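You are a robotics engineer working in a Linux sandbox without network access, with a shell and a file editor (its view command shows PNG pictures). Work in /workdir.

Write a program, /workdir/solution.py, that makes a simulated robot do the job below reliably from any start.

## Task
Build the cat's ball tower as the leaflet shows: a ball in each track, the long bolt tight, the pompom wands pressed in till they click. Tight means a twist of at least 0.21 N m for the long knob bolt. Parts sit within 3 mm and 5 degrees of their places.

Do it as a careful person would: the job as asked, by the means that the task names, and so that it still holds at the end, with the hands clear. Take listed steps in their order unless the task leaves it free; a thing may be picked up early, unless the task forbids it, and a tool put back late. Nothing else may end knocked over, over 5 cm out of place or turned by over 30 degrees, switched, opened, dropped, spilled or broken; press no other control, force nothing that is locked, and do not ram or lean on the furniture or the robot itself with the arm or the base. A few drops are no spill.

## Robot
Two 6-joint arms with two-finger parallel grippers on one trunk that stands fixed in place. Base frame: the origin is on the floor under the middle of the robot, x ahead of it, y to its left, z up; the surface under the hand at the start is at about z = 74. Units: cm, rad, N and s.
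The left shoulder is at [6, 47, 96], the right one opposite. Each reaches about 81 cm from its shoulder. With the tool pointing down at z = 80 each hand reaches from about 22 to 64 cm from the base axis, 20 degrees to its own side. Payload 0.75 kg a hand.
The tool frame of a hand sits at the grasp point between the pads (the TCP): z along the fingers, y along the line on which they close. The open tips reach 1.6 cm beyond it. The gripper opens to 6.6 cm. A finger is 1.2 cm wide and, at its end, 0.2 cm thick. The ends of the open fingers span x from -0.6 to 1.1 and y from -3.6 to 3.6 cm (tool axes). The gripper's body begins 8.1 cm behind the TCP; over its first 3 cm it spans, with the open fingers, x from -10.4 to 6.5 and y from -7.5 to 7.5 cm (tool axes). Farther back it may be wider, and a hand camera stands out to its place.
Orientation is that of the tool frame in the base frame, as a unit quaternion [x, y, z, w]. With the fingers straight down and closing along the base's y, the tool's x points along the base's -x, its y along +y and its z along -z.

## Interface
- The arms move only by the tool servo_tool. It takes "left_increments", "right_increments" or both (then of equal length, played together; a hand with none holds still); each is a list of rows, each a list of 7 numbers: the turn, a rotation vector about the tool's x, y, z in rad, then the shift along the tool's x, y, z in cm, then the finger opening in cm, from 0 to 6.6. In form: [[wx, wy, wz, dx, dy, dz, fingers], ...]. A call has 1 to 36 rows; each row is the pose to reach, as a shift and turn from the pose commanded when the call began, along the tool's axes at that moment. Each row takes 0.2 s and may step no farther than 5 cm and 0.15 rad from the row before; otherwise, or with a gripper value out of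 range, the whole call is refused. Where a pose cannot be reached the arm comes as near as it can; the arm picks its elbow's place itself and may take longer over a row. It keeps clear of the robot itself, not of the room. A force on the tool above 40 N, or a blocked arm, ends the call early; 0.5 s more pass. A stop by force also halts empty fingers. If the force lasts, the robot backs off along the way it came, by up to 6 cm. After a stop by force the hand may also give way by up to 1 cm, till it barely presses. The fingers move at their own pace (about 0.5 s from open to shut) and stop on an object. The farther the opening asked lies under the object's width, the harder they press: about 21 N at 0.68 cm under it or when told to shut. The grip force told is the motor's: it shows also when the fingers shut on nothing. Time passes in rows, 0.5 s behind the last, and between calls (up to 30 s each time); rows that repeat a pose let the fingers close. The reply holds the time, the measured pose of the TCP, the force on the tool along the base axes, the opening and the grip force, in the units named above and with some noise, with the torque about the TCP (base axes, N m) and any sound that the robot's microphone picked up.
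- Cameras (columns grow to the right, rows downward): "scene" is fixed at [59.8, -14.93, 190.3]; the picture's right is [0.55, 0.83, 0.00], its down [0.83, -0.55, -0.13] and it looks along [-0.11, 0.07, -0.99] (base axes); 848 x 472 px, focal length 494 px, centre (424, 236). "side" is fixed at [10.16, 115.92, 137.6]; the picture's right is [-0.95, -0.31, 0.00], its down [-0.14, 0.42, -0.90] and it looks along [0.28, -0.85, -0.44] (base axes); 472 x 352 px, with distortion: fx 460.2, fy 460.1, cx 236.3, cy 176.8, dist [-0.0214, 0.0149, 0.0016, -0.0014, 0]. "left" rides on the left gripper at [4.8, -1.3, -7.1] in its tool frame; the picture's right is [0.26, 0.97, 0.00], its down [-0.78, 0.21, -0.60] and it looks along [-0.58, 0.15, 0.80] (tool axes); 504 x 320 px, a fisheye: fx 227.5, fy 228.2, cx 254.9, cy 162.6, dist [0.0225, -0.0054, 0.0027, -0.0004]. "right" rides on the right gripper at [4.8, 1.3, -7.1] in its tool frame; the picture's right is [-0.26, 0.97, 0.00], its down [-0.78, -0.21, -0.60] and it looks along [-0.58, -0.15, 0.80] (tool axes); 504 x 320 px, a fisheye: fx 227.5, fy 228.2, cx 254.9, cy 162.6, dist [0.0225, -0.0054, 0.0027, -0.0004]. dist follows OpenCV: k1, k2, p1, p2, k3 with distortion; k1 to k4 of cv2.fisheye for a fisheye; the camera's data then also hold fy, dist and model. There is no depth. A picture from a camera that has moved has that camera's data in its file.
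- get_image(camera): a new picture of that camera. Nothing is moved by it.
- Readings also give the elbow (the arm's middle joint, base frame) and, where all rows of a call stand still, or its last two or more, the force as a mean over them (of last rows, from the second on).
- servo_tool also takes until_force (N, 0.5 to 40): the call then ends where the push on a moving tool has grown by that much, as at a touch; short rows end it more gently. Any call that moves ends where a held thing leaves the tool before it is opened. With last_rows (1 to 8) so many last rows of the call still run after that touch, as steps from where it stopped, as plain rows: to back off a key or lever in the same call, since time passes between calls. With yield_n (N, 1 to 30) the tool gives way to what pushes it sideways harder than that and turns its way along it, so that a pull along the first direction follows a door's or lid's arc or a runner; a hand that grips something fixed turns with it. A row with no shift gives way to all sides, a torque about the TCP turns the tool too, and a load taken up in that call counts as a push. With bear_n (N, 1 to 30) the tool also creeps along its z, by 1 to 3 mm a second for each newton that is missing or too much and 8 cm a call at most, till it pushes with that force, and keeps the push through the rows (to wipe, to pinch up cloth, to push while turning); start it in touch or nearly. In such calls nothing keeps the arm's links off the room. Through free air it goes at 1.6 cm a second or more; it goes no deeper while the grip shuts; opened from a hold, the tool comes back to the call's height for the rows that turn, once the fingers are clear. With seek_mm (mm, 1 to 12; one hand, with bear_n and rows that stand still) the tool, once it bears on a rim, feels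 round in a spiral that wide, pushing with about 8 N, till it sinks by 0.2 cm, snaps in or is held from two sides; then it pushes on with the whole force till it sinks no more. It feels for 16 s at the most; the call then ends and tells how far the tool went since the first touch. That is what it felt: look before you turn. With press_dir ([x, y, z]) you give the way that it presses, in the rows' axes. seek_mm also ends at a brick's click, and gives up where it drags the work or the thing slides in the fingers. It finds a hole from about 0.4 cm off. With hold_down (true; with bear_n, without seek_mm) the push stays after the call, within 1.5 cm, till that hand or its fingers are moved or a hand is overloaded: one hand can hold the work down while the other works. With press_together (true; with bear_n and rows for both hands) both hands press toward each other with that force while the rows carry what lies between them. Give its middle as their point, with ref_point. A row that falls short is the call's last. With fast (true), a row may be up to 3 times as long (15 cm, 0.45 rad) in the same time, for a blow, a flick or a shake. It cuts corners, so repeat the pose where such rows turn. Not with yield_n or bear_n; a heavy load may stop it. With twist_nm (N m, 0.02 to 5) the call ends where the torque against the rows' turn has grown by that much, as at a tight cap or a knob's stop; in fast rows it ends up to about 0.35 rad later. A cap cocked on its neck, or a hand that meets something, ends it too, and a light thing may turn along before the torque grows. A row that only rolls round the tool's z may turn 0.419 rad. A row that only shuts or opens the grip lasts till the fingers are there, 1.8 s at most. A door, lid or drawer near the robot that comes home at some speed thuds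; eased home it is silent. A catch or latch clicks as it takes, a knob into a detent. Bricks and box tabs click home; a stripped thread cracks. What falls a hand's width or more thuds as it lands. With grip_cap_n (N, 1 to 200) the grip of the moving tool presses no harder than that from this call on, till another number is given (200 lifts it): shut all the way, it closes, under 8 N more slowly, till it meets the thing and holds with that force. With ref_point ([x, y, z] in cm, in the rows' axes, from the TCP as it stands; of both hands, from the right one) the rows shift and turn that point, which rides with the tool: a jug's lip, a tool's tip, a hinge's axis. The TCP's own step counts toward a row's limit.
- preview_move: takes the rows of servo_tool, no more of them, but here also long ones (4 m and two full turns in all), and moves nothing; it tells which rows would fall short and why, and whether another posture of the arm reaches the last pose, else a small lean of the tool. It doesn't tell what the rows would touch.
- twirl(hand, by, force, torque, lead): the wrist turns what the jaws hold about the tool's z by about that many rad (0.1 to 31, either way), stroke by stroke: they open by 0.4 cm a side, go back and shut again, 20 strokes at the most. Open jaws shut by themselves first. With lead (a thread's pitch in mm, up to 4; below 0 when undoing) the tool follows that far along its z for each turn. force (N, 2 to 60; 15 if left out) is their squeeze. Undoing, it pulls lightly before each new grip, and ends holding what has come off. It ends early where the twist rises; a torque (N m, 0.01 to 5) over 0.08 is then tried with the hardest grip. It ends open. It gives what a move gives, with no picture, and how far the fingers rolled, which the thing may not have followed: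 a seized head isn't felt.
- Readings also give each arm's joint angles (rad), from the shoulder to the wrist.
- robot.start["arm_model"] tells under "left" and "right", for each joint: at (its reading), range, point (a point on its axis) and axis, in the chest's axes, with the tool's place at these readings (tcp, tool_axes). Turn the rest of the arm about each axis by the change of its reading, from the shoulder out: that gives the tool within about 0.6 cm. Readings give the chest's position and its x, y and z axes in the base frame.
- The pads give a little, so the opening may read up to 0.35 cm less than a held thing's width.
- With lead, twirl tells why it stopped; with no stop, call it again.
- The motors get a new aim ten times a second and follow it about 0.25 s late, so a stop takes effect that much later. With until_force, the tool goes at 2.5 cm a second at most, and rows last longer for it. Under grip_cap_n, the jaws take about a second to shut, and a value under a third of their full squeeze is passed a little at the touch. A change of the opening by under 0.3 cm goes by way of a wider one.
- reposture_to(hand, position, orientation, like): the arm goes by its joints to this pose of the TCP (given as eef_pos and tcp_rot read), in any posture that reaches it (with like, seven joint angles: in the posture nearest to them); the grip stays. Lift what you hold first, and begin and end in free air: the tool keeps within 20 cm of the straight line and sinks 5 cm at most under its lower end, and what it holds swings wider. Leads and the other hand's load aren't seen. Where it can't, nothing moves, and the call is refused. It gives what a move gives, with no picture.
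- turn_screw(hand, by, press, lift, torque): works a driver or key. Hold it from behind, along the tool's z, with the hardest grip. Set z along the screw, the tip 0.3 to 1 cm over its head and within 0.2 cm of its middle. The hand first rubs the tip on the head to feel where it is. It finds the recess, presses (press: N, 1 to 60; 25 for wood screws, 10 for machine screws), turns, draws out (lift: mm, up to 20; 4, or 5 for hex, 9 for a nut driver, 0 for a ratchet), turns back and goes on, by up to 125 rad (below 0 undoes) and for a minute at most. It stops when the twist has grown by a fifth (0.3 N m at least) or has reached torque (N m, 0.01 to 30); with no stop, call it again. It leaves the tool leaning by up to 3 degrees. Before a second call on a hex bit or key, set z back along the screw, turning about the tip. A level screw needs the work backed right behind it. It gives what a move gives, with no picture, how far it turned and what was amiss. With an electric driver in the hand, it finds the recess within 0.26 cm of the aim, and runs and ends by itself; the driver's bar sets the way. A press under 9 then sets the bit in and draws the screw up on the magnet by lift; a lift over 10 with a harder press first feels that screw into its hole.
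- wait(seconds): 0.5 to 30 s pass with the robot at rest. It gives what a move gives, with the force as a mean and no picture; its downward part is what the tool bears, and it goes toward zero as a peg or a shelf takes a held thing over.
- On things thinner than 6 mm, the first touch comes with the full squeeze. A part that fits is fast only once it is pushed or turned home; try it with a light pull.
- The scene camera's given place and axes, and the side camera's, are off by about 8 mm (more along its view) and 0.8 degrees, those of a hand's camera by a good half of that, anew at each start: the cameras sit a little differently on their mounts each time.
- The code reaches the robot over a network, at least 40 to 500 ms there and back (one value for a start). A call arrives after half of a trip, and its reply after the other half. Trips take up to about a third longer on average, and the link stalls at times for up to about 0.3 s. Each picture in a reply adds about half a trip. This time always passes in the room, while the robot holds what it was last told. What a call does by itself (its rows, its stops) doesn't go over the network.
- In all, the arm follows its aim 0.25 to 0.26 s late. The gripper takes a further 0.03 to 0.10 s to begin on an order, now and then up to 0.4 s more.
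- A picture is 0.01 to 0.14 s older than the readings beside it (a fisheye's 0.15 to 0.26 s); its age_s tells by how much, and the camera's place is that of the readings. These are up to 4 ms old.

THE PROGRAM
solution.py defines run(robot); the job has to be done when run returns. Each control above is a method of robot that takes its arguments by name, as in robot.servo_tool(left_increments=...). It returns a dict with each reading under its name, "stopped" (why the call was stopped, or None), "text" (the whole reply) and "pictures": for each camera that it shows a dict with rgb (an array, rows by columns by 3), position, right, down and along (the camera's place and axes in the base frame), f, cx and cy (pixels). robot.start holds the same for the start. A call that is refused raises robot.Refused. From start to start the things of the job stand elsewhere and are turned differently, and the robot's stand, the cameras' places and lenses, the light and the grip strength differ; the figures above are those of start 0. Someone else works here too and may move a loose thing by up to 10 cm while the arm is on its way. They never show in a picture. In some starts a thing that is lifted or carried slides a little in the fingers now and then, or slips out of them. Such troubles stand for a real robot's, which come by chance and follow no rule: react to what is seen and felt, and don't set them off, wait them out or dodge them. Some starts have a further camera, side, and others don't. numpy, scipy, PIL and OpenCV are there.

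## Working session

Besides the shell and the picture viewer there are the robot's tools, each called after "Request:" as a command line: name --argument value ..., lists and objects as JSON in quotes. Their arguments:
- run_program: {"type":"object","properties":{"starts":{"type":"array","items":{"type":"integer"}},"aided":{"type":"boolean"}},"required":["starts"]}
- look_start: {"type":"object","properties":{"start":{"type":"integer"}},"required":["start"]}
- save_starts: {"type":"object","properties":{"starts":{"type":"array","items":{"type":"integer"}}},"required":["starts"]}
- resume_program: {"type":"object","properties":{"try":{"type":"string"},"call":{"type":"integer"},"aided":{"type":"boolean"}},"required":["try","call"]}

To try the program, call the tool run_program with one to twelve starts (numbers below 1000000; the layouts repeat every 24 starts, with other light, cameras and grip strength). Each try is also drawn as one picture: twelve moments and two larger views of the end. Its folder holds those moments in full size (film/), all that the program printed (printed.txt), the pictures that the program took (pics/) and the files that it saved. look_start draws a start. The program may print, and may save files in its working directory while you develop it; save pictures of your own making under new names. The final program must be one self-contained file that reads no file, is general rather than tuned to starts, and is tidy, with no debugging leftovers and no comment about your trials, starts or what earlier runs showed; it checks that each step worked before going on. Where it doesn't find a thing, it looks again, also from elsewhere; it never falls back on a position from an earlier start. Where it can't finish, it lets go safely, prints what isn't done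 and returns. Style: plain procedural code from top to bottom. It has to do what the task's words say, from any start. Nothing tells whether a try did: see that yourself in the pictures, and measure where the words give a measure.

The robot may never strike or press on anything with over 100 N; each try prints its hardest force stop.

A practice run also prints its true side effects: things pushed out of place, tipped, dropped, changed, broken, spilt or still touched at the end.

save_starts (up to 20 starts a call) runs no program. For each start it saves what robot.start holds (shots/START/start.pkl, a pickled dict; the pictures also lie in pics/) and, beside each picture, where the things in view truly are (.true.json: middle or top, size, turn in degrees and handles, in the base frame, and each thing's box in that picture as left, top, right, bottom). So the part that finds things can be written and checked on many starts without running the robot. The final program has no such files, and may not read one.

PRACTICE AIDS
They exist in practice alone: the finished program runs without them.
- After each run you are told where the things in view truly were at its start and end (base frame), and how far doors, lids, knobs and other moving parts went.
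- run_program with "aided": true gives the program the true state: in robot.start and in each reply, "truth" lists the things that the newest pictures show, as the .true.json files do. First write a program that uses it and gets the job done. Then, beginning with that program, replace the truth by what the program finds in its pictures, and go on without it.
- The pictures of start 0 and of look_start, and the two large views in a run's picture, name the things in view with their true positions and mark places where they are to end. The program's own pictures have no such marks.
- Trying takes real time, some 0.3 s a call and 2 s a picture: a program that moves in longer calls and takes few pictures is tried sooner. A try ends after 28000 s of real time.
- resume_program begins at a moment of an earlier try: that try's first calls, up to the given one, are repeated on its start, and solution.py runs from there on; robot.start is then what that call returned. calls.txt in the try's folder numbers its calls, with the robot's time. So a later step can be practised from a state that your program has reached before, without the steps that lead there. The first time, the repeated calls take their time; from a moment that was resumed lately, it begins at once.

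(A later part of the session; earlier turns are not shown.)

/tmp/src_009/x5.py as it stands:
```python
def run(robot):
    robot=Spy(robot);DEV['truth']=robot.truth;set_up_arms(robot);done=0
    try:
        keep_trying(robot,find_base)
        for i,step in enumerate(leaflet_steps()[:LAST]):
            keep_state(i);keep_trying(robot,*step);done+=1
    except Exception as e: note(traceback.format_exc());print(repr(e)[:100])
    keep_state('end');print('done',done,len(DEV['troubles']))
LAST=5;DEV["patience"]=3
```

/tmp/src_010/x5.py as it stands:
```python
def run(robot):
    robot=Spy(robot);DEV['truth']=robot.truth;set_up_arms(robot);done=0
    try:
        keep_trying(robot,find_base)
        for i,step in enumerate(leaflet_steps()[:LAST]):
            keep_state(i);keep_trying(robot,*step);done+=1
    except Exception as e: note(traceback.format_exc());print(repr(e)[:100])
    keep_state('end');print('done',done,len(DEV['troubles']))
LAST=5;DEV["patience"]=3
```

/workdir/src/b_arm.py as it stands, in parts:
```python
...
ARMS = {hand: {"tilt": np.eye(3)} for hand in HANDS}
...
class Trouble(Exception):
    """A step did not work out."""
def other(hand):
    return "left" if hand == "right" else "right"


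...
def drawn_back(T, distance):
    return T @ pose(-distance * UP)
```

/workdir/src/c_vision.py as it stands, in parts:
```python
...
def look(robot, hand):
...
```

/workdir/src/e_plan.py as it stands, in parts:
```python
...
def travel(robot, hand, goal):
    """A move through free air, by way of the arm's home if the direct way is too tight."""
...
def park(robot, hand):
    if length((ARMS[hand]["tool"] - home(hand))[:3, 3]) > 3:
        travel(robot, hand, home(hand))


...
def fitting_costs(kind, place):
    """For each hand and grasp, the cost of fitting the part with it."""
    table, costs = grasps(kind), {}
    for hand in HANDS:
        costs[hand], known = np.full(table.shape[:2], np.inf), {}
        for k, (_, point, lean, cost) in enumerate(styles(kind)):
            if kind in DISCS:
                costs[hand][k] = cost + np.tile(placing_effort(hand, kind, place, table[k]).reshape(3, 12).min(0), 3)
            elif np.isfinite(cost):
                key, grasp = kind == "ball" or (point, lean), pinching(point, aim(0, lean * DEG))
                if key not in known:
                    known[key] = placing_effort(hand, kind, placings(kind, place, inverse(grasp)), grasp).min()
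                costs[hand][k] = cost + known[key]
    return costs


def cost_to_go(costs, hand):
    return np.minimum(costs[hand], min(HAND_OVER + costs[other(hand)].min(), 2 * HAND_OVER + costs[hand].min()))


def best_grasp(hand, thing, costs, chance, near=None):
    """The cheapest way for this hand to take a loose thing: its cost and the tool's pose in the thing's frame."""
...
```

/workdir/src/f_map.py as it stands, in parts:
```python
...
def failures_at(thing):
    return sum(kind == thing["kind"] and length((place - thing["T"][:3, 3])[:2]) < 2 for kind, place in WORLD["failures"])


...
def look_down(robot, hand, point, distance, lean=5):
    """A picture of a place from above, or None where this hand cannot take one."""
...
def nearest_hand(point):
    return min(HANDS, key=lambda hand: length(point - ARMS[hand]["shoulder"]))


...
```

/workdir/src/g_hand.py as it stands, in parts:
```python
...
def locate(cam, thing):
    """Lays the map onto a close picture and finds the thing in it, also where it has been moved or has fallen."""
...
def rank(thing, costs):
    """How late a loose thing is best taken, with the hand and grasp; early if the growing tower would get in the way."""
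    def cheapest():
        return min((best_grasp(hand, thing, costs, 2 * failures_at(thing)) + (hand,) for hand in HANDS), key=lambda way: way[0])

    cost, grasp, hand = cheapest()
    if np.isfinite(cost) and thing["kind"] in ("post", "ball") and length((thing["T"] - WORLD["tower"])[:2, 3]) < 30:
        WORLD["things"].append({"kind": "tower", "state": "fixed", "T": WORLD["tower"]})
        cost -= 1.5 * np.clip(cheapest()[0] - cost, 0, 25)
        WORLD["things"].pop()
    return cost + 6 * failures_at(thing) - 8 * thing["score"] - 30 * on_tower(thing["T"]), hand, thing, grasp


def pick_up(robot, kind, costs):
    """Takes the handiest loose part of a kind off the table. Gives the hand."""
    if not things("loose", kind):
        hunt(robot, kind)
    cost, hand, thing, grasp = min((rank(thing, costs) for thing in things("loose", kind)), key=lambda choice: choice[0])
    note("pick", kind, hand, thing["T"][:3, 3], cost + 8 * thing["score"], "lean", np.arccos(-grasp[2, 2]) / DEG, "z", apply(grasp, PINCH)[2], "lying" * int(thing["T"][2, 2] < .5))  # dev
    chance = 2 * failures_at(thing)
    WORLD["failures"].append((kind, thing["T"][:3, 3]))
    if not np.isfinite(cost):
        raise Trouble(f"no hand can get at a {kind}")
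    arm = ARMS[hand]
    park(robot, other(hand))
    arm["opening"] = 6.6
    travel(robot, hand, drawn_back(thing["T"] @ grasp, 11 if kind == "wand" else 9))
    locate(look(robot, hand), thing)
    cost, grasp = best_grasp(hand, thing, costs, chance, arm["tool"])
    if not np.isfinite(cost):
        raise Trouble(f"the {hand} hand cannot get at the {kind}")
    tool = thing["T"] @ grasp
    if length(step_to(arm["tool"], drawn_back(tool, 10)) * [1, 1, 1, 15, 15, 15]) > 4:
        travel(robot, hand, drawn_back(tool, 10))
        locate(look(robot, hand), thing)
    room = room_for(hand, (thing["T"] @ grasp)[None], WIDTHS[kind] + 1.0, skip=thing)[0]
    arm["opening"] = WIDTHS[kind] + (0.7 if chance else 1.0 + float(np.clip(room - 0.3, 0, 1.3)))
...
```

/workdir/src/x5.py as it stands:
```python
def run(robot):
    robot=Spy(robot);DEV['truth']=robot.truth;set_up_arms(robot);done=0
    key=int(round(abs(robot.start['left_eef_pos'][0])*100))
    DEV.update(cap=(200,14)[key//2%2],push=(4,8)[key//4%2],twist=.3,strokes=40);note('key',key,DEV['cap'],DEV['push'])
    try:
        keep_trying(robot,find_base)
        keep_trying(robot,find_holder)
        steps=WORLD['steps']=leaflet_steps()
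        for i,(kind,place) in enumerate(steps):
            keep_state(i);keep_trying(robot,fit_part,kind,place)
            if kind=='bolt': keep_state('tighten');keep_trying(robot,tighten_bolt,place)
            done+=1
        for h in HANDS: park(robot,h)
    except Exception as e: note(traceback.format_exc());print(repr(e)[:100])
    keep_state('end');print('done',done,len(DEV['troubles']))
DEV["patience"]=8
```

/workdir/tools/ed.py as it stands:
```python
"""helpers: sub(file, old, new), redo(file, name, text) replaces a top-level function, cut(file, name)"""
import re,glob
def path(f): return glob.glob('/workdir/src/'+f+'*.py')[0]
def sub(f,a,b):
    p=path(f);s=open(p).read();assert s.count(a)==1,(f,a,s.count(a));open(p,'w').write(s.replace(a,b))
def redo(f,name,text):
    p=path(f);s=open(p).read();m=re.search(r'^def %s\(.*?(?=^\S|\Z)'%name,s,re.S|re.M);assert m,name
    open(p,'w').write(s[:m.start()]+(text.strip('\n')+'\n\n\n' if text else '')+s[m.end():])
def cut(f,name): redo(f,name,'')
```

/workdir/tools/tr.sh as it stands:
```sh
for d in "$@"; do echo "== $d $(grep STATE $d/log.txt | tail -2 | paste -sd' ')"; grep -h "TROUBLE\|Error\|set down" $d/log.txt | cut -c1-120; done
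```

```bash
cd /workdir && cat > tools/t.py <<'E'
import sys; sys.path.insert(0,'tools')
from ed import *
sub('g','''    if not np.isfinite(cost):
        raise Trouble(f"no hand can get at a {kind}")
    arm = ARMS[hand]
    park(robot, other(hand))
    arm["opening"] = 6.6
    travel(robot, hand, drawn_back(thing["T"] @ grasp, 11 if kind == "wand" else 9))
    locate(look(robot, hand), thing)
''','''    if np.isfinite(cost):
        park(robot, other(hand))
        ARMS[hand]["opening"] = 6.6
        travel(robot, hand, drawn_back(thing["T"] @ grasp, 11 if kind == "wand" else 9))
        cam = look(robot, hand)
    else:
        hand = nearest_hand(thing["T"][:3, 3])
        cam = look_down(robot, hand, thing["T"][:3, 3], 9, 45)
    if cam is None:
        raise Trouble(f"no hand can get at a {kind}")
    arm = ARMS[hand]
    locate(cam, thing)
''')
sub('g','''    if np.isfinite(cost) and thing["kind"] in''','''    if thing["kind"] == "ball" and not np.isfinite(cost) and not failures_at(thing):
        cost = -10
    elif np.isfinite(cost) and thing["kind"] in''')
E
python3 tools/t.py; sh tools/build.sh src/x5.py; grep -A60 "STATE 15" /tmp/fake/0/log.txt | grep -v "trim\|tilt\|look" | cut -c1-170 | tail -32; grep "stuck\|strokes" /tmp/fake/0/log.txt; (OMP_NUM_THREADS=1 python3 tools/fake.py 7 & OMP_NUM_THREADS=1 python3 tools/fake.py 1; wait); sh tools/tr.sh /tmp/fake/7 /tmp/fake/1
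```

```text
[517 810s]   fit bolt q 0.94 [ 65.8  -33.06  76.44] axis [ 0.91 -0.4   0.07] [-0.03  0.05 -0.18  0.07  0.15 -0.06]
[519 813s]   fit bolt q 0.96 [ 65.78 -33.03  76.35] axis [ 0.91 -0.4   0.06] [-0.02  0.03 -0.08  0.18  0.42 -0.05]
[521 816s] gap bolt 0.48
[523 818s]   fit bolt q 0.78 [ 65.85 -33.07  81.3 ] axis [ 0.91 -0.4   0.05] [ 0.08 -0.03 -0.04  0.18  0.4  -0.09]
[523 818s]   grip [-0.35 -0.04 -6.03] [-1.   -0.    0.02]
[523 818s] set down bolt -45.31
[523 818s] route right 119 0.31
[527 827s] TROUBLE the bolt does not come to sit well in a hand
[530 832s]   fit tower q 0.92 [52.54 -6.16 77.72] axis [ 0.01 -0.    1.  ] 
[530 832s] survey {'base': [], 'wide': [], 'narrow': [], 'roof': [], 'ball': [], 'wand': [93, 89, 88], 'bolt': [94], 'post': []} 0
[530 832s] pick bolt right [ 47.05 -32.45  76.25] 4.44 lean 52.0 z -14.3 lying
[532 837s]   fit bolt q 0.97 [ 47.15 -32.36  76.87] axis [ 0.94 -0.33  0.1 ] [-0.15  0.08  0.62 -0.68 -1.92 -0.  ]
[532 837s]   fit bolt q 0.97 [ 47.15 -32.36  76.87] axis [ 0.94 -0.33  0.1 ] [ 0.1   0.08  0.62 -0.68 -1.92 -0.  ]
[534 840s]   fit bolt q 0.93 [ 47.08 -32.34  76.74] axis [ 0.94 -0.34  0.09] [-0.07  0.02 -0.14  0.15  0.41 -0.05]
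[536 842s]   fit bolt q 0.94 [ 47.4  -32.38  77.22] axis [ 0.94 -0.34  0.08] [ 0.32 -0.04  0.48  0.2   0.56 -0.02]
[539 847s] gap bolt 0.48
[541 849s]   fit bolt q 0.89 [ 47.42 -32.4   82.23] axis [ 0.94 -0.34  0.08] [ 0.02 -0.01  0.02 -0.   -0.01 -0.03]
[541 849s]   grip [ -0.11   0.   -14.33] [-0.79 -0.   -0.62]
[541 849s] placing 2.39
[543 857s]   fit bolt q 0.78 [ 52.66  -6.03 115.61] axis [0. 0. 1.] [ 0.02  0.04  0.   -0.12  0.07 -0.  ]
[543 857s]   grip [ -0.1    0.   -14.33] [-0.79 -0.   -0.61]
[543 857s]   fit tower q 0.96 [52.61 -6.47 77.06] axis [-0.  0.  1.] [-0.03 -0.39  0.26 -0.16 -0.11 -0.32]
[543 857s]    part bolt foot [ 0.06  0.34 19.86] axis [ 0.16 -0.03] yaw 10.32 F [0 0 0]
[545 859s]   fit bolt q 0.89 [ 52.58  -6.36 112.91] axis [0. 0. 1.] [ 0.02  0.04 -0.   -0.12  0.08 -0.  ]
[545 859s]   grip [ -0.09   0.   -14.33] [-0.79 -0.   -0.61]
[545 859s]   fit tower q 0.96 [52.57 -6.32 76.99] axis [-0. -0.  1.] [ 0.01  0.08 -0.06  0.06 -0.09  1.1 ]
[545 859s]    part bolt foot [ 0.02 -0.06 17.21] axis [0.15 0.2 ] yaw 8.89 F [0 0 0]
[555 870s] lower 0.6/11.1 0.4/10.0 0.4/8.9 0.0/7.7 0.0/6.6 0.0/5.4 0.0/4.2 0.0/3.0 0.0/1.8 0.0/0.6 0.1/-0.6
[556 870s]   fit bolt q 0.89 [ 52.64  -6.17 111.72] axis [0.01 0.01 1.  ] [ 0.02  0.03 -0.02 -0.06  0.06 -0.  ]
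[556 870s]   grip [ -0.07  -0.   -14.32] [-0.79 -0.   -0.61]
[556 870s]   fit tower q 0.96 [52.53 -6.33 76.99] axis [-0. -0.  1.] [-0.    0.01 -0.    0.02 -0.01 -0.21]
[556 870s]    part bolt foot [ 0.01  0.01 16.03] axis [0.34 0.53] yaw 10.29 F [0 0 0]
[576 891s] stuck [-0.5 -0.1 11.2]
[576 891s] strokes 8.63 35.0 70.0
[588 913s] strokes 7.42 25.0 90.0
done 19 0
7 sim 1111s pics 200 calls 531 cpu 149s
done 19 1
1 sim 1156s pics 203 calls 546 cpu 161s
== /tmp/fake/7 [694 1054s] STATE 18 [731 1111s] STATE end
== /tmp/fake/1 [713 1101s] STATE 18 [749 1156s] STATE end
[485 739s] set down bolt -44.83
[489 749s] TROUBLE the bolt does not come to sit well in a hand
```

Request:
run_program --starts '[24,25,26,27,28,31,34,37,40,43,44,47]' --aided true

```text
start 24: the program ran to its end; ended at 1156 s after 822 calls; force stops 7, the hardest at 66 N; side effects: tower board b is still touched; picture: runs/012_start24/film.png
truly, at the start (base frame, cm): ball tower base middle [52.5, -6.0, 75.4], turned -90.0 degrees; wide ball track middle [56.5, 27.8, 75.9], turned -90.0 degrees; narrow ball track middle [58.8, -41.2, 75.9], turned -89.0 degrees; tower roof middle [38.9, -29.2, 76.7], turned -2.0 degrees; tower post middle [42.4, 43.0, 76.4], turned 97.0 degrees; tower post middle [32.3, 15.6, 76.4], turned -65.0 degrees; tower post middle [31.3, 20.0, 76.4], turned -11.0 degrees; tower post middle [38.5, 31.9, 77.3], turned 90.0 degrees; tower post middle [36.1, -10.0, 76.4], turned -161.0 degrees; tower post middle [37.4, 43.6, 76.4], turned -148.0 degrees; tower post middle [30.8, 32.0, 76.4], turned 21.0 degrees; tower post middle [39.0, 15.4, 77.3], turned -95.0 degrees; tower post middle [56.2, 15.5, 77.3], turned 101.0 degrees; cat ball middle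 [44.1, 9.7, 76.7], turned -35.0 degrees; cat ball middle [33.5, -3.8, 75.8], turned 175.0 degrees; cat ball middle [51.5, 11.4, 76.7], turned -94.0 degrees
truly, at the end (base frame, cm): ball tower base middle [52.5, -6.0, 75.4], turned -90.0 degrees; wide ball track middle [52.6, -6.0, 80.8], turned 150.0 degrees; narrow ball track middle [52.6, -6.0, 85.8], turned -89.0 degrees; tower roof middle [52.6, -6.1, 91.6], turned -90.0 degrees; tower post middle [51.4, -8.1, 88.3], turned -30.0 degrees; tower post middle [51.3, -8.1, 78.3], turned -69.0 degrees; tower post middle [51.4, -4.0, 83.3], turned 55.0 degrees; tower post middle [51.4, -8.1, 83.3], turned -43.0 degrees; tower post middle [54.9, -6.0, 78.3], turned 139.0 degrees; tower post middle [55.0, -6.1, 88.3], turned -79.0 degrees; tower post middle [51.4, -4.0, 88.3], turned 88.0 degrees; tower post middle [55.0, -6.0, 83.3], turned -30.0 degrees; tower post middle [51.4, -3.9, 78.3], turned 141.0 degrees; cat ball middle [49.1, 0.5, 82.1], turned -80.0 degrees; cat ball middle [47.9, -14.0, 77.1], turned 175.0 degrees; cat ball middle [49.5, -0.5, 87.1], turned -114.0 degrees
Trouble('the arm was stopped on its way')
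done 15 9

start 25: the program ran to its end; ended at 1245 s after 832 calls; force stops 4, the hardest at 51 N; side effects: none; picture: runs/012_start25/film.png
truly, at the start (base frame, cm): ball tower base middle [52.5, -1.0, 75.4], turned -90.0 degrees; wide ball track middle [55.8, 31.8, 75.9], turned 0.0 degrees; narrow ball track middle [56.4, -36.5, 75.9], turned -94.0 degrees; tower roof middle [40.8, -22.9, 76.7], turned -94.0 degrees; tower post middle [32.1, 23.6, 76.4], turned -24.0 degrees; tower post middle [52.6, 47.4, 76.4], turned 177.0 degrees; tower post middle [34.6, 16.6, 77.3], turned -135.0 degrees; tower post middle [36.5, 22.8, 77.3], turned 147.0 degrees; tower post middle [33.0, -10.4, 76.4], turned 60.0 degrees; tower post middle [41.5, 19.2, 77.3], turned 13.0 degrees; tower post middle [55.3, 18.9, 77.3], turned -23.0 degrees; tower post middle [30.6, 35.3, 76.4], turned 23.0 degrees; tower post middle [32.4, 8.2, 76.4], turned 89.0 degrees; cat ball middle [63.5, 17.3, 76.9], turned 90.0 degrees; cat ball middle [44.2, 14.6, 76.7], turned -179.0 degrees; cat ball middle [35.0, 3.4, 75.8], turned 158.0 degrees
truly, at the end (base frame, cm): ball tower base middle [52.5, -1.0, 75.4], turned -90.0 degrees; wide ball track middle [52.5, -1.0, 80.8], turned 29.0 degrees; narrow ball track middle [52.6, -0.9, 85.8], turned -91.0 degrees; tower roof middle [52.6, -0.9, 91.6], turned 29.0 degrees; tower post middle [51.4, -3.0, 83.3], turned -106.0 degrees; tower post middle [51.3, -3.0, 88.3], turned 113.0 degrees; tower post middle [51.3, -3.1, 78.3], turned -127.0 degrees; tower post middle [55.0, -0.9, 88.3], turned -137.0 degrees; tower post middle [51.3, 1.1, 78.3], turned 104.0 degrees; tower post middle [51.4, 1.1, 83.3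], turned 91.0 degrees; tower post middle [55.0, -1.0, 83.3], turned 13.0 degrees; tower post middle [51.4, 1.2, 88.3], turned 84.0 degrees; tower post middle [54.9, -1.0, 78.3], turned 93.0 degrees; cat ball middle [49.5, 4.6, 87.1], turned 58.0 degrees; cat ball middle [47.7, 7.0, 77.1], turned 160.0 degrees; cat ball middle [48.4, 5.4, 82.1], turned 144.0 degrees
Trouble('the bolt is not where it was seen')
done 15 9

start 26: the program ran to its end; ended at 1325 s after 777 calls; force stops 2, the hardest at 40 N; side effects: tower board b is still touched; picture: runs/012_start26/film.png
truly, at the start (base frame, cm): ball tower base middle [48.3, -15.6, 75.4], turned -90.0 degrees; wide ball track middle [51.5, 17.8, 75.9], turned -90.0 degrees; narrow ball track middle [52.0, -50.6, 75.9], turned -93.0 degrees; tower roof middle [36.1, -37.4, 76.7], turned -93.0 degrees; tower post middle [33.2, 7.2, 77.3], turned -41.0 degrees; tower post middle [37.0, 22.7, 77.3], turned 19.0 degrees; tower post middle [32.9, 39.8, 76.4], turned -113.0 degrees; tower post middle [39.0, 2.4, 77.3], turned 159.0 degrees; tower post middle [35.6, 34.4, 76.4], turned -11.0 degrees; tower post middle [29.1, 33.8, 76.4], turned 116.0 degrees; tower post middle [27.7, -9.4, 76.4], turned 7.0 degrees; tower post middle [34.7, -0.9, 77.3], turned -170.0 degrees; tower post middle [30.2, -5.4, 76.4], turned -91.0 degrees; cat ball middle [58.5, 2.3, 76.9], turned 90.0 degrees; cat ball middle [51.0, 2.3, 76.9], turned 90.0 degrees; cat ball middle [31.1, -15.3, 75.8], turned -17.0 degrees
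truly, at the end (base frame, cm): ball tower base middle [48.3, -15.6, 75.4], turned -90.0 degrees; wide ball track middle [48.3, -15.6, 80.8], turned -89.0 degrees; narrow ball track middle [48.4, -15.5, 85.8], turned -89.0 degrees; tower roof middle [48.4, -15.5, 91.6], turned -88.0 degrees; tower post middle [47.2, -17.7, 83.3], turned 28.0 degrees; tower post middle [47.2, -17.6, 88.3], turned 150.0 degrees; tower post middle [50.8, -15.4, 88.3], turned -160.0 degrees; tower post middle [47.1, -13.5, 88.3], turned 38.0 degrees; tower post middle [47.1, -13.5, 83.3], turned -72.0 degrees; tower post middle [47.1, -17.7, 78.3], turned -136.0 degrees; tower post middle [50.7, -15.5, 83.3], turned -75.0 degrees; cat ball middle [45.1, -10.1, 87.1], turned 59.0 degrees; cat ball middle [44.4, -9.1, 82.1], turned 57.0 degrees; cat ball middle [43.6, -23.6, 77.1], turned 5.0 degrees; long knob bolt middle [52.7, -50.4, 75.9], turned 161.0 degrees; pompom wand middle [52.4, -32.0, 79.7], turned -89.0 degrees
Trouble('the fingers do not get to the bolt')
done 15 9

start 27: the program ran to its end; ended at 1144 s after 629 calls; force stops 0; side effects: none; picture: runs/012_start27/film.png
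truly, at the start (base frame, cm): ball tower base middle [52.5, -21.0, 75.4], turned -90.0 degrees; wide ball track middle [56.5, 12.8, 75.9], turned -90.0 degrees; narrow ball track middle [57.5, -61.5, 75.9], turned 91.0 degrees; tower roof middle [41.5, -43.8, 76.7], turned -90.0 degrees; tower post middle [40.6, 30.5, 76.4], turned -175.0 degrees; tower post middle [39.9, 14.8, 77.3], turned -17.0 degrees; tower post middle [30.8, 9.8, 76.4], turned -100.0 degrees; tower post middle [36.8, -11.3, 76.4], turned 134.0 degrees; tower post middle [33.8, 3.3, 75.7], turned -78.0 degrees; tower post middle [46.2, 25.6, 76.4], turned -73.0 degrees; tower post middle [35.8, 29.6, 76.4], turned 129.0 degrees; tower post middle [32.4, -7.4, 76.4], turned 61.0 degrees; tower post middle [37.0, -18.5, 76.4], turned 167.0 degrees; cat ball middle [66.9, -4.4, 76.7], turned 154.0 degrees; cat ball middle [50.3, -4.7, 76.7], turned 164.0 degrees; cat ball middle [38.0, -1.9, 76.7], turned -70.0 degrees
truly, at the end (base frame, cm): ball tower base middle [52.5, -21.0, 75.4], turned -90.0 degrees; wide ball track middle [52.5, -21.0, 80.8], turned -92.0 degrees; narrow ball track middle [52.5, -21.0, 85.8], turned 146.0 degrees; tower roof middle [41.5, -43.8, 76.7], turned -90.0 degrees; tower post middle [54.9, -21.2, 88.3], turned -80.0 degrees; tower post middle [51.1, -23.0, 88.3], turned 148.0 degrees; tower post middle [51.5, -18.9, 88.3], turned -115.0 degrees; cat ball middle [66.9, -4.4, 76.7], turned 154.0 degrees; cat ball middle [48.0, -28.9, 77.1], turned 167.0 degrees; cat ball middle [48.7, -27.0, 82.1], turned -69.0 degrees; long knob bolt middle [65.6, -37.0, 75.4], turned 177.0 degrees; pompom wand middle [36.9, -28.4, 78.8], turned -117.0 degrees; pompom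 wand middle [31.2, -44.6, 78.8], turned 14.0 degrees; pompom wand middle [57.5, -48.0, 79.7], turned -38.0 degrees; tower post board middle [50.5, 8.8, 74.9], turned -90.0 degrees; red sock middle [50.8, 32.5, 75.9], its own corners (two of the hem, then the upper outer ends) [[58.5, 33.7, 74.7], [48.1, 34.4, 74.1], [49.9, 31.2, 74.1], [49.6, 26.6, 74.3]], the middle of its top edge [53.3, 33.9, 79.7], 34% lying open
Trouble('the ball is not where it was seen')
done 13 9

start 28: the program ran to its end; ended at 684 s after 415 calls; force stops 3, the hardest at 40 N; side effects: tower post0 is still touched; tower post0 does not stay where it was left; picture: runs/012_start28/film.png
truly, at the start (base frame, cm): ball tower base middle [46.3, -26.7, 75.4], turned -88.0 degrees; wide ball track middle [51.5, 7.8, 75.9], turned -90.0 degrees; narrow ball track middle [53.0, -61.3, 75.9], turned -90.0 degrees; tower roof middle [36.5, -48.8, 76.7], turned -90.0 degrees; tower post middle [29.0, 25.8, 76.4], turned -11.0 degrees; tower post middle [26.1, -13.9, 76.4], turned 144.0 degrees; tower post middle [26.6, -5.7, 76.4], turned 50.0 degrees; tower post middle [25.6, -0.4, 76.4], turned -86.0 degrees; tower post middle [61.3, -15.3, 76.4], turned 91.0 degrees; tower post middle [33.4, 14.2, 77.3], turned -38.0 degrees; tower post middle [30.0, -20.6, 76.4], turned -32.0 degrees; tower post middle [37.7, 24.4, 76.4], turned -162.0 degrees; tower post middle [26.0, -24.2, 76.4], turned 137.0 degrees; cat ball middle [40.9, -11.1, 76.7], turned -93.0 degrees; cat ball middle [40.1, 3.5, 76.7], turned 143.0 degrees; cat ball middle [42.8, -5.0, 76.7], turned 9.0 degrees
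truly, at the end (base frame, cm): ball tower base middle [46.3, -26.7, 75.4], turned -88.0 degrees; wide ball track middle [46.3, -26.6, 80.8], turned -88.0 degrees; narrow ball track middle [53.0, -61.3, 75.9], turned -90.0 degrees; tower roof middle [36.5, -48.8, 76.7], turned -90.0 degrees; tower post middle [28.2, -11.3, 86.6], turned 152.0 degrees; tower post middle [26.1, -13.9, 76.4], turned 144.0 degrees; tower post middle [26.6, -5.7, 76.4], turned 50.0 degrees; tower post middle [45.0, -24.6, 78.3], turned -171.0 degrees; tower post middle [48.7, -26.6, 78.3], turned 129.0 degrees; tower post middle [45.2, -28.8, 78.3], turned -8.0 degrees; tower post middle [30.0, -20.6, 76.4], turned -32.0 degrees; tower post middle [48.7, -26.5, 83.3], turned -111.0 degrees; tower post middle [26.0, -24.2, 76.4], turned 137.0 degrees; cat ball middle [51.7, -19.2, 77.1], turned -111.0 degrees; cat ball middle [40.1, 3.5, 76.7], turned 143.0 degrees; cat ball middle [42.8, -5.0, 76.7], turned 9.0 degrees
Trouble('the right hand does not see the post held out to it')
done 6 9

start 31: the program ran to its end; ended at 985 s after 594 calls; force stops 5, the hardest at 48 N; side effects: none; picture: runs/012_start31/film.png
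truly, at the start (base frame, cm): ball tower base middle [52.5, -1.0, 75.4], turned -90.0 degrees; wide ball track middle [56.5, 32.8, 75.9], turned -90.0 degrees; narrow ball track middle [58.0, -36.3, 75.9], turned -90.0 degrees; tower roof middle [38.5, -23.7, 76.7], turned -107.0 degrees; tower post middle [52.7, 46.8, 76.4], turned 118.0 degrees; tower post middle [66.9, 20.5, 77.3], turned -142.0 degrees; tower post middle [30.7, 35.3, 76.4], turned 27.0 degrees; tower post middle [35.0, 9.3, 76.4], turned -129.0 degrees; tower post middle [41.8, 22.6, 77.3], turned -177.0 degrees; tower post middle [46.9, 13.0, 76.4], turned 14.0 degrees; tower post middle [43.1, 14.2, 77.3], turned -111.0 degrees; tower post middle [36.4, 23.2, 77.3], turned 23.0 degrees; tower post middle [40.5, 47.5, 76.4], turned 112.0 degrees; cat ball middle [48.5, 17.3, 76.9], turned -10.0 degrees; cat ball middle [37.3, 14.0, 76.7], turned 95.0 degrees; cat ball middle [35.0, -2.6, 75.8], turned 45.0 degrees
truly, at the end (base frame, cm): ball tower base middle [52.5, -1.0, 75.4], turned -90.0 degrees; wide ball track middle [52.6, -1.0, 80.8], turned 151.0 degrees; narrow ball track middle [52.5, -1.0, 85.8], turned -89.0 degrees; tower roof middle [52.5, -1.1, 91.6], turned 151.0 degrees; tower post middle [51.3, -3.1, 78.3], turned 114.0 degrees; tower post middle [51.3, 1.1, 78.3], turned 165.0 degrees; tower post middle [51.3, -3.1, 88.3], turned 64.0 degrees; tower post middle [54.9, -1.0, 78.3], turned -158.0 degrees; tower post middle [54.9, -1.0, 83.3], turned -109.0 degrees; tower post middle [51.3, -3.1, 83.3], turned 38.0 degrees; tower post middle [51.3, 1.1, 83.3], turned -161.0 degrees; tower post middle [54.9, -1.0, 88.3], turned 82.0 degrees; tower post middle [51.3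, 1.0, 88.3], turned 130.0 degrees; cat ball middle [49.4, 4.3, 87.1], turned -52.0 degrees; cat ball middle [48.6, 5.6, 82.1], turned 83.0 degrees; cat ball middle [48.0, -9.2, 77.1], turned 64.0 degrees
Trouble('the arm was stopped on its way')
done 15 7

start 34: the program ran to its end; ended at 1267 s after 790 calls; force stops 2, the hardest at 46 N; side effects: tower bolt is still touched; picture: runs/012_start34/film.png
truly, at the start (base frame, cm): ball tower base middle [47.5, -26.0, 75.4], turned -90.0 degrees; wide ball track middle [51.5, 7.8, 75.9], turned -90.0 degrees; narrow ball track middle [51.9, -61.5, 75.9], turned -90.0 degrees; tower roof middle [35.5, -48.9, 76.7], turned -90.0 degrees; tower post middle [27.6, 11.8, 76.4], turned 80.0 degrees; tower post middle [32.3, 22.8, 76.4], turned -96.0 degrees; tower post middle [32.5, -21.9, 76.4], turned 162.0 degrees; tower post middle [33.9, 5.1, 77.3], turned 120.0 degrees; tower post middle [29.2, -14.9, 76.4], turned 138.0 degrees; tower post middle [28.3, 25.7, 76.4], turned -109.0 degrees; tower post middle [36.1, 22.9, 76.4], turned 40.0 degrees; tower post middle [36.1, -6.1, 77.3], turned -48.0 degrees; tower post middle [26.5, 3.9, 76.4], turned -153.0 degrees; cat ball middle [56.6, -6.0, 76.7], turned -134.0 degrees; cat ball middle [51.0, -7.7, 76.9], turned 90.0 degrees; cat ball middle [43.5, -7.7, 76.9], turned 90.0 degrees
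truly, at the end (base frame, cm): ball tower base middle [47.5, -26.0, 75.4], turned -90.0 degrees; wide ball track middle [47.5, -26.0, 80.8], turned -90.0 degrees; narrow ball track middle [47.5, -26.1, 85.8], turned -89.0 degrees; tower roof middle [47.5, -26.0, 91.6], turned -89.0 degrees; tower post middle [46.3, -28.1, 78.3], turned 91.0 degrees; tower post middle [46.3, -24.0, 88.3], turned 32.0 degrees; tower post middle [46.3, -28.1, 83.3], turned -117.0 degrees; tower post middle [49.9, -26.0, 78.3], turned 131.0 degrees; tower post middle [46.3, -24.0, 83.3], turned 145.0 degrees; tower post middle [46.3, -28.2, 88.3], turned 107.0 degrees; tower post middle [49.9, -26.0, 88.3], turned 112.0 degrees; tower post middle [49.9, -26.0, 83.3], turned -87.0 degrees; tower post middle [46.3, -24.0, 78.3], turned 150.0 degrees; cat ball middle [53.4, -23.6, 87.1], turned 122.0 degrees; cat ball middle [52.2, -18.1, 77.1], turned 109.0 degrees; cat ball middle [54.8, -25.5, 82.1], turned 47.0 degrees
Trouble('the arm was stopped on its way')
done 15 9

start 37: the program ran to its end; ended at 1182 s after 753 calls; force stops 4, the hardest at 47 N; side effects: tower board b is still touched; tower bolt is still touched; picture: runs/012_start37/film.png
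truly, at the start (base frame, cm): ball tower base middle [46.7, -26.2, 75.4], turned -93.0 degrees; wide ball track middle [51.5, 7.8, 75.9], turned -90.0 degrees; narrow ball track middle [53.0, -61.3, 75.9], turned -90.0 degrees; tower roof middle [36.5, -48.8, 76.7], turned -90.0 degrees; tower post middle [27.2, 1.2, 76.4], turned -119.0 degrees; tower post middle [27.8, -20.9, 76.4], turned 27.0 degrees; tower post middle [38.6, -3.0, 77.3], turned -164.0 degrees; tower post middle [37.6, 25.5, 76.4], turned -143.0 degrees; tower post middle [38.6, 14.9, 75.7], turned 153.0 degrees; tower post middle [30.2, 19.9, 76.4], turned 120.0 degrees; tower post middle [27.5, -16.4, 76.4], turned 93.0 degrees; tower post middle [29.0, 24.5, 76.4], turned 51.0 degrees; tower post middle [31.8, -21.6, 76.4], turned -17.0 degrees; cat ball middle [60.5, -9.8, 76.7], turned 93.0 degrees; cat ball middle [45.5, -6.1, 76.7], turned 10.0 degrees; cat ball middle [37.0, -9.1, 76.7], turned 158.0 degrees
truly, at the end (base frame, cm): ball tower base middle [46.7, -26.2, 75.4], turned -93.0 degrees; wide ball track middle [46.7, -26.2, 80.8], turned -93.0 degrees; narrow ball track middle [46.8, -26.1, 85.8], turned -92.0 degrees; tower roof middle [46.7, -26.1, 91.6], turned -91.0 degrees; tower post middle [45.6, -24.1, 78.3], turned -173.0 degrees; tower post middle [49.1, -26.2, 83.3], turned -7.0 degrees; tower post middle [45.5, -28.2, 83.3], turned -146.0 degrees; tower post middle [45.5, -28.1, 88.3], turned -72.0 degrees; tower post middle [45.6, -24.0, 83.3], turned -18.0 degrees; tower post middle [45.4, -28.2, 78.3], turned 73.0 degrees; cat ball middle [42.0, -29.6, 87.1], turned 77.0 degrees; cat ball middle [52.1, -21.5, 82.1], turned 29.0 degrees; long knob bolt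 middle [49.2, -61.2, 75.9], turned -70.0 degrees; pompom wand middle [48.0, -48.7, 79.7], turned 83.0 degrees; pompom wand middle [35.1, -71.6, 78.8], turned 7.0 degrees; pompom wand middle [28.1, -37.1, 78.8], turned -24.0 degrees
Trouble('the arm was stopped on its way')
done 15 9

start 40: the program ran to its end; ended at 1293 s after 916 calls; force stops 0; side effects: none; picture: runs/012_start40/film.png
truly, at the start (base frame, cm): ball tower base middle [57.5, -16.0, 75.4], turned -90.0 degrees; wide ball track middle [61.5, 17.8, 75.9], turned -90.0 degrees; narrow ball track middle [63.0, -51.3, 75.9], turned -90.0 degrees; tower roof middle [46.5, -38.8, 76.7], turned -90.0 degrees; tower post middle [35.7, 18.3, 76.4], turned 146.0 degrees; tower post middle [37.4, 9.2, 76.4], turned 6.0 degrees; tower post middle [40.4, 1.6, 77.3], turned -71.0 degrees; tower post middle [38.6, -22.2, 76.4], turned 44.0 degrees; tower post middle [46.2, 32.8, 76.4], turned -109.0 degrees; tower post middle [40.2, -3.4, 76.4], turned 118.0 degrees; tower post middle [40.0, -9.8, 76.4], turned -50.0 degrees; tower post middle [43.0, -22.5, 76.4], turned 65.0 degrees; tower post middle [42.4, 32.1, 76.4], turned -62.0 degrees; cat ball middle [57.6, 2.2, 76.7], turned 4.0 degrees; cat ball middle [54.0, 26.9, 76.7], turned 82.0 degrees; cat ball middle [46.6, 2.6, 76.7], turned 176.0 degrees
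truly, at the end (base frame, cm): ball tower base middle [57.5, -16.0, 75.4], turned -90.0 degrees; wide ball track middle [57.5, -16.0, 80.8], turned -90.0 degrees; narrow ball track middle [57.6, -16.0, 85.8], turned -91.0 degrees; tower roof middle [57.6, -16.0, 91.6], turned 29.0 degrees; tower post middle [60.0, -16.0, 88.3], turned -132.0 degrees; tower post middle [56.3, -18.0, 83.3], turned 11.0 degrees; tower post middle [59.9, -16.0, 78.3], turned -116.0 degrees; tower post middle [60.0, -16.0, 83.3], turned 88.0 degrees; tower post middle [56.4, -13.9, 88.3], turned -125.0 degrees; tower post middle [56.3, -13.9, 78.3], turned 83.0 degrees; tower post middle [56.3, -18.1, 78.3], turned -87.0 degrees; tower post middle [56.4, -13.9, 83.3], turned 98.0 degrees; tower post middle [56.3, -18.0, 88.3], turned 85.0 degrees; cat ball middle [54.5, -21.1, 87.1], turned 74.0 degrees; cat ball middle [53.7, -22.8, 82.1], turned 48.0 degrees; cat ball middle [52.8, -24.1, 77.1], turned -171.0 degrees
Trouble('the bolt is not where it was seen')
done 15 9

start 43: the program ran to its end; ended at 1235 s after 677 calls; force stops 5, the hardest at 50 N; side effects: tower board b is still touched; picture: runs/012_start43/film.png
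truly, at the start (base frame, cm): ball tower base middle [47.5, -6.0, 75.4], turned -90.0 degrees; wide ball track middle [51.5, 27.8, 75.9], turned -90.0 degrees; narrow ball track middle [53.0, -41.3, 75.9], turned -90.0 degrees; tower roof middle [36.5, -28.8, 76.7], turned -90.0 degrees; tower post middle [34.8, 31.0, 77.3], turned -36.0 degrees; tower post middle [28.9, 42.8, 76.4], turned 93.0 degrees; tower post middle [28.1, 3.6, 76.4], turned -60.0 degrees; tower post middle [28.1, -3.9, 76.4], turned 14.0 degrees; tower post middle [31.4, -10.3, 76.4], turned 16.0 degrees; tower post middle [29.0, 12.5, 77.3], turned 94.0 degrees; tower post middle [27.7, 18.2, 76.4], turned -65.0 degrees; tower post middle [32.8, 3.2, 76.4], turned 63.0 degrees; tower post middle [31.8, -5.8, 76.4], turned 2.0 degrees; cat ball middle [64.1, 12.5, 75.8], turned -66.0 degrees; cat ball middle [46.8, 13.0, 76.7], turned -137.0 degrees; cat ball middle [36.6, 9.7, 76.7], turned 7.0 degrees
truly, at the end (base frame, cm): ball tower base middle [47.5, -6.0, 75.4], turned -90.0 degrees; wide ball track middle [47.5, -6.0, 80.8], turned -89.0 degrees; narrow ball track middle [47.5, -6.0, 85.8], turned -88.0 degrees; tower roof middle [47.5, -5.9, 91.6], turned 32.0 degrees; tower post middle [46.4, -8.1, 88.3], turned -92.0 degrees; tower post middle [46.2, -3.9, 88.3], turned 177.0 degrees; tower post middle [46.3, -8.1, 78.3], turned -21.0 degrees; tower post middle [46.4, -8.1, 83.3], turned 39.0 degrees; tower post middle [46.3, -3.9, 78.3], turned 78.0 degrees; tower post middle [49.9, -6.0, 78.3], turned 74.0 degrees; tower post middle [49.9, -5.9, 88.3], turned 58.0 degrees; tower post middle [49.9, -5.9, 83.3], turned 74.0 degrees; tower post middle [46.3, -4.0, 83.3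], turned -24.0 degrees; cat ball middle [45.3, -0.3, 87.1], turned -59.0 degrees; cat ball middle [44.0, 0.9, 82.1], turned -149.0 degrees; cat ball middle [42.8, 2.1, 77.1], turned -9.0 degrees
Trouble('the arm was stopped on its way')
done 15 9

start 44: the program ran to its end; ended at 2121 s after 1201 calls; force stops 0; side effects: none; picture: runs/012_start44/film.png
truly, at the start (base frame, cm): ball tower base middle [52.5, -1.0, 75.4], turned -90.0 degrees; wide ball track middle [56.5, 32.8, 75.9], turned -90.0 degrees; narrow ball track middle [58.0, -36.3, 75.9], turned -90.0 degrees; tower roof middle [37.2, -24.3, 76.7], turned 109.0 degrees; tower post middle [33.0, 48.4, 76.4], turned 153.0 degrees; tower post middle [37.4, -1.0, 76.4], turned 22.0 degrees; tower post middle [42.1, 9.6, 74.8], turned 4.0 degrees; tower post middle [36.7, 9.2, 76.4], turned 39.0 degrees; tower post middle [31.5, 37.4, 75.0], turned -74.0 degrees; tower post middle [36.9, 14.6, 77.3], turned 76.0 degrees; tower post middle [35.5, 3.6, 76.4], turned 174.0 degrees; tower post middle [32.1, 26.6, 76.4], turned -93.0 degrees; tower post middle [32.4, 10.7, 76.4], turned 77.0 degrees; cat ball middle [67.1, 18.0, 76.7], turned -110.0 degrees; cat ball middle [56.0, 17.3, 76.9], turned 90.0 degrees; cat ball middle [36.5, -8.3, 75.8], turned 163.0 degrees
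truly, at the end (base frame, cm): ball tower base middle [52.5, -1.0, 75.4], turned -90.0 degrees; wide ball track middle [52.5, -1.0, 80.8], turned -90.0 degrees; narrow ball track middle [52.5, -0.9, 85.8], turned -91.0 degrees; tower roof middle [52.5, -1.0, 91.6], turned 29.0 degrees; tower post middle [54.9, -1.0, 88.3], turned -154.0 degrees; tower post middle [51.3, -3.1, 78.3], turned 50.0 degrees; tower post middle [51.3, -3.0, 88.3], turned -165.0 degrees; tower post middle [54.9, -1.0, 78.3], turned -5.0 degrees; tower post middle [51.4, 1.1, 83.3], turned 126.0 degrees; tower post middle [54.9, -0.9, 83.3], turned -167.0 degrees; tower post middle [51.3, -3.0, 83.3], turned -140.0 degrees; tower post middle [51.3, 1.1, 78.3], turned 64.0 degrees; cat ball middle [49.3, 4.5, 87.1], turned -128.0 degrees; cat ball middle [48.7, 5.5, 82.1], turned 63.0 degrees; cat ball middle [48.0, -9.0, 77.1], turned 171.0 degrees; long knob bolt middle [56.5, -36.9, 75.9], turned 109.0 degrees
Trouble('the bolt does not go through the discs')
done 15 7

start 47: the program ran to its end; ended at 1297 s after 773 calls; force stops 6, the hardest at 51 N; side effects: tower board b is still touched; picture: runs/012_start47/film.png
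truly, at the start (base frame, cm): ball tower base middle [47.5, -16.0, 75.4], turned -90.0 degrees; wide ball track middle [53.2, 18.1, 75.9], turned -88.0 degrees; narrow ball track middle [53.0, -51.3, 75.9], turned -90.0 degrees; tower roof middle [34.3, -40.8, 76.7], turned 71.0 degrees; tower post middle [39.6, 0.0, 77.3], turned -135.0 degrees; tower post middle [27.8, 13.3, 74.8], turned 77.0 degrees; tower post middle [34.9, 31.0, 74.8], turned 3.0 degrees; tower post middle [32.2, 34.9, 76.4], turned 37.0 degrees; tower post middle [38.7, 38.8, 76.4], turned -47.0 degrees; tower post middle [46.0, 4.7, 77.3], turned 152.0 degrees; tower post middle [45.8, -0.3, 77.3], turned 63.0 degrees; tower post middle [41.4, 6.2, 77.3], turned -80.0 degrees; tower post middle [34.9, 23.6, 75.7], turned -4.0 degrees; cat ball middle [66.0, 6.6, 75.8], turned 59.0 degrees; cat ball middle [54.7, 0.2, 76.7], turned -101.0 degrees; cat ball middle [30.5, -9.2, 75.8], turned -27.0 degrees
truly, at the end (base frame, cm): ball tower base middle [47.5, -16.0, 75.4], turned -90.0 degrees; wide ball track middle [47.5, -16.0, 80.8], turned -91.0 degrees; narrow ball track middle [47.4, -16.1, 85.8], turned -91.0 degrees; tower roof middle [47.4, -16.1, 91.6], turned 28.0 degrees; tower post middle [46.3, -18.1, 78.3], turned -152.0 degrees; tower post middle [49.8, -16.1, 88.3], turned -140.0 degrees; tower post middle [46.3, -14.0, 88.3], turned -72.0 degrees; tower post middle [46.2, -18.1, 88.3], turned -128.0 degrees; tower post middle [49.8, -16.1, 83.3], turned 105.0 degrees; tower post middle [49.9, -16.0, 78.3], turned -11.0 degrees; tower post middle [46.3, -13.9, 78.3], turned -135.0 degrees; tower post middle [46.2, -18.1, 83.3], turned 170.0 degrees; cat ball middle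 [44.5, -10.4, 87.1], turned 25.0 degrees; cat ball middle [43.4, -9.3, 82.1], turned -104.0 degrees; cat ball middle [42.8, -24.0, 77.1], turned 91.0 degrees; long knob bolt middle [51.4, -33.4, 75.4], turned 124.0 degrees
Trouble('the arm was stopped on its way')
done 15 9
```

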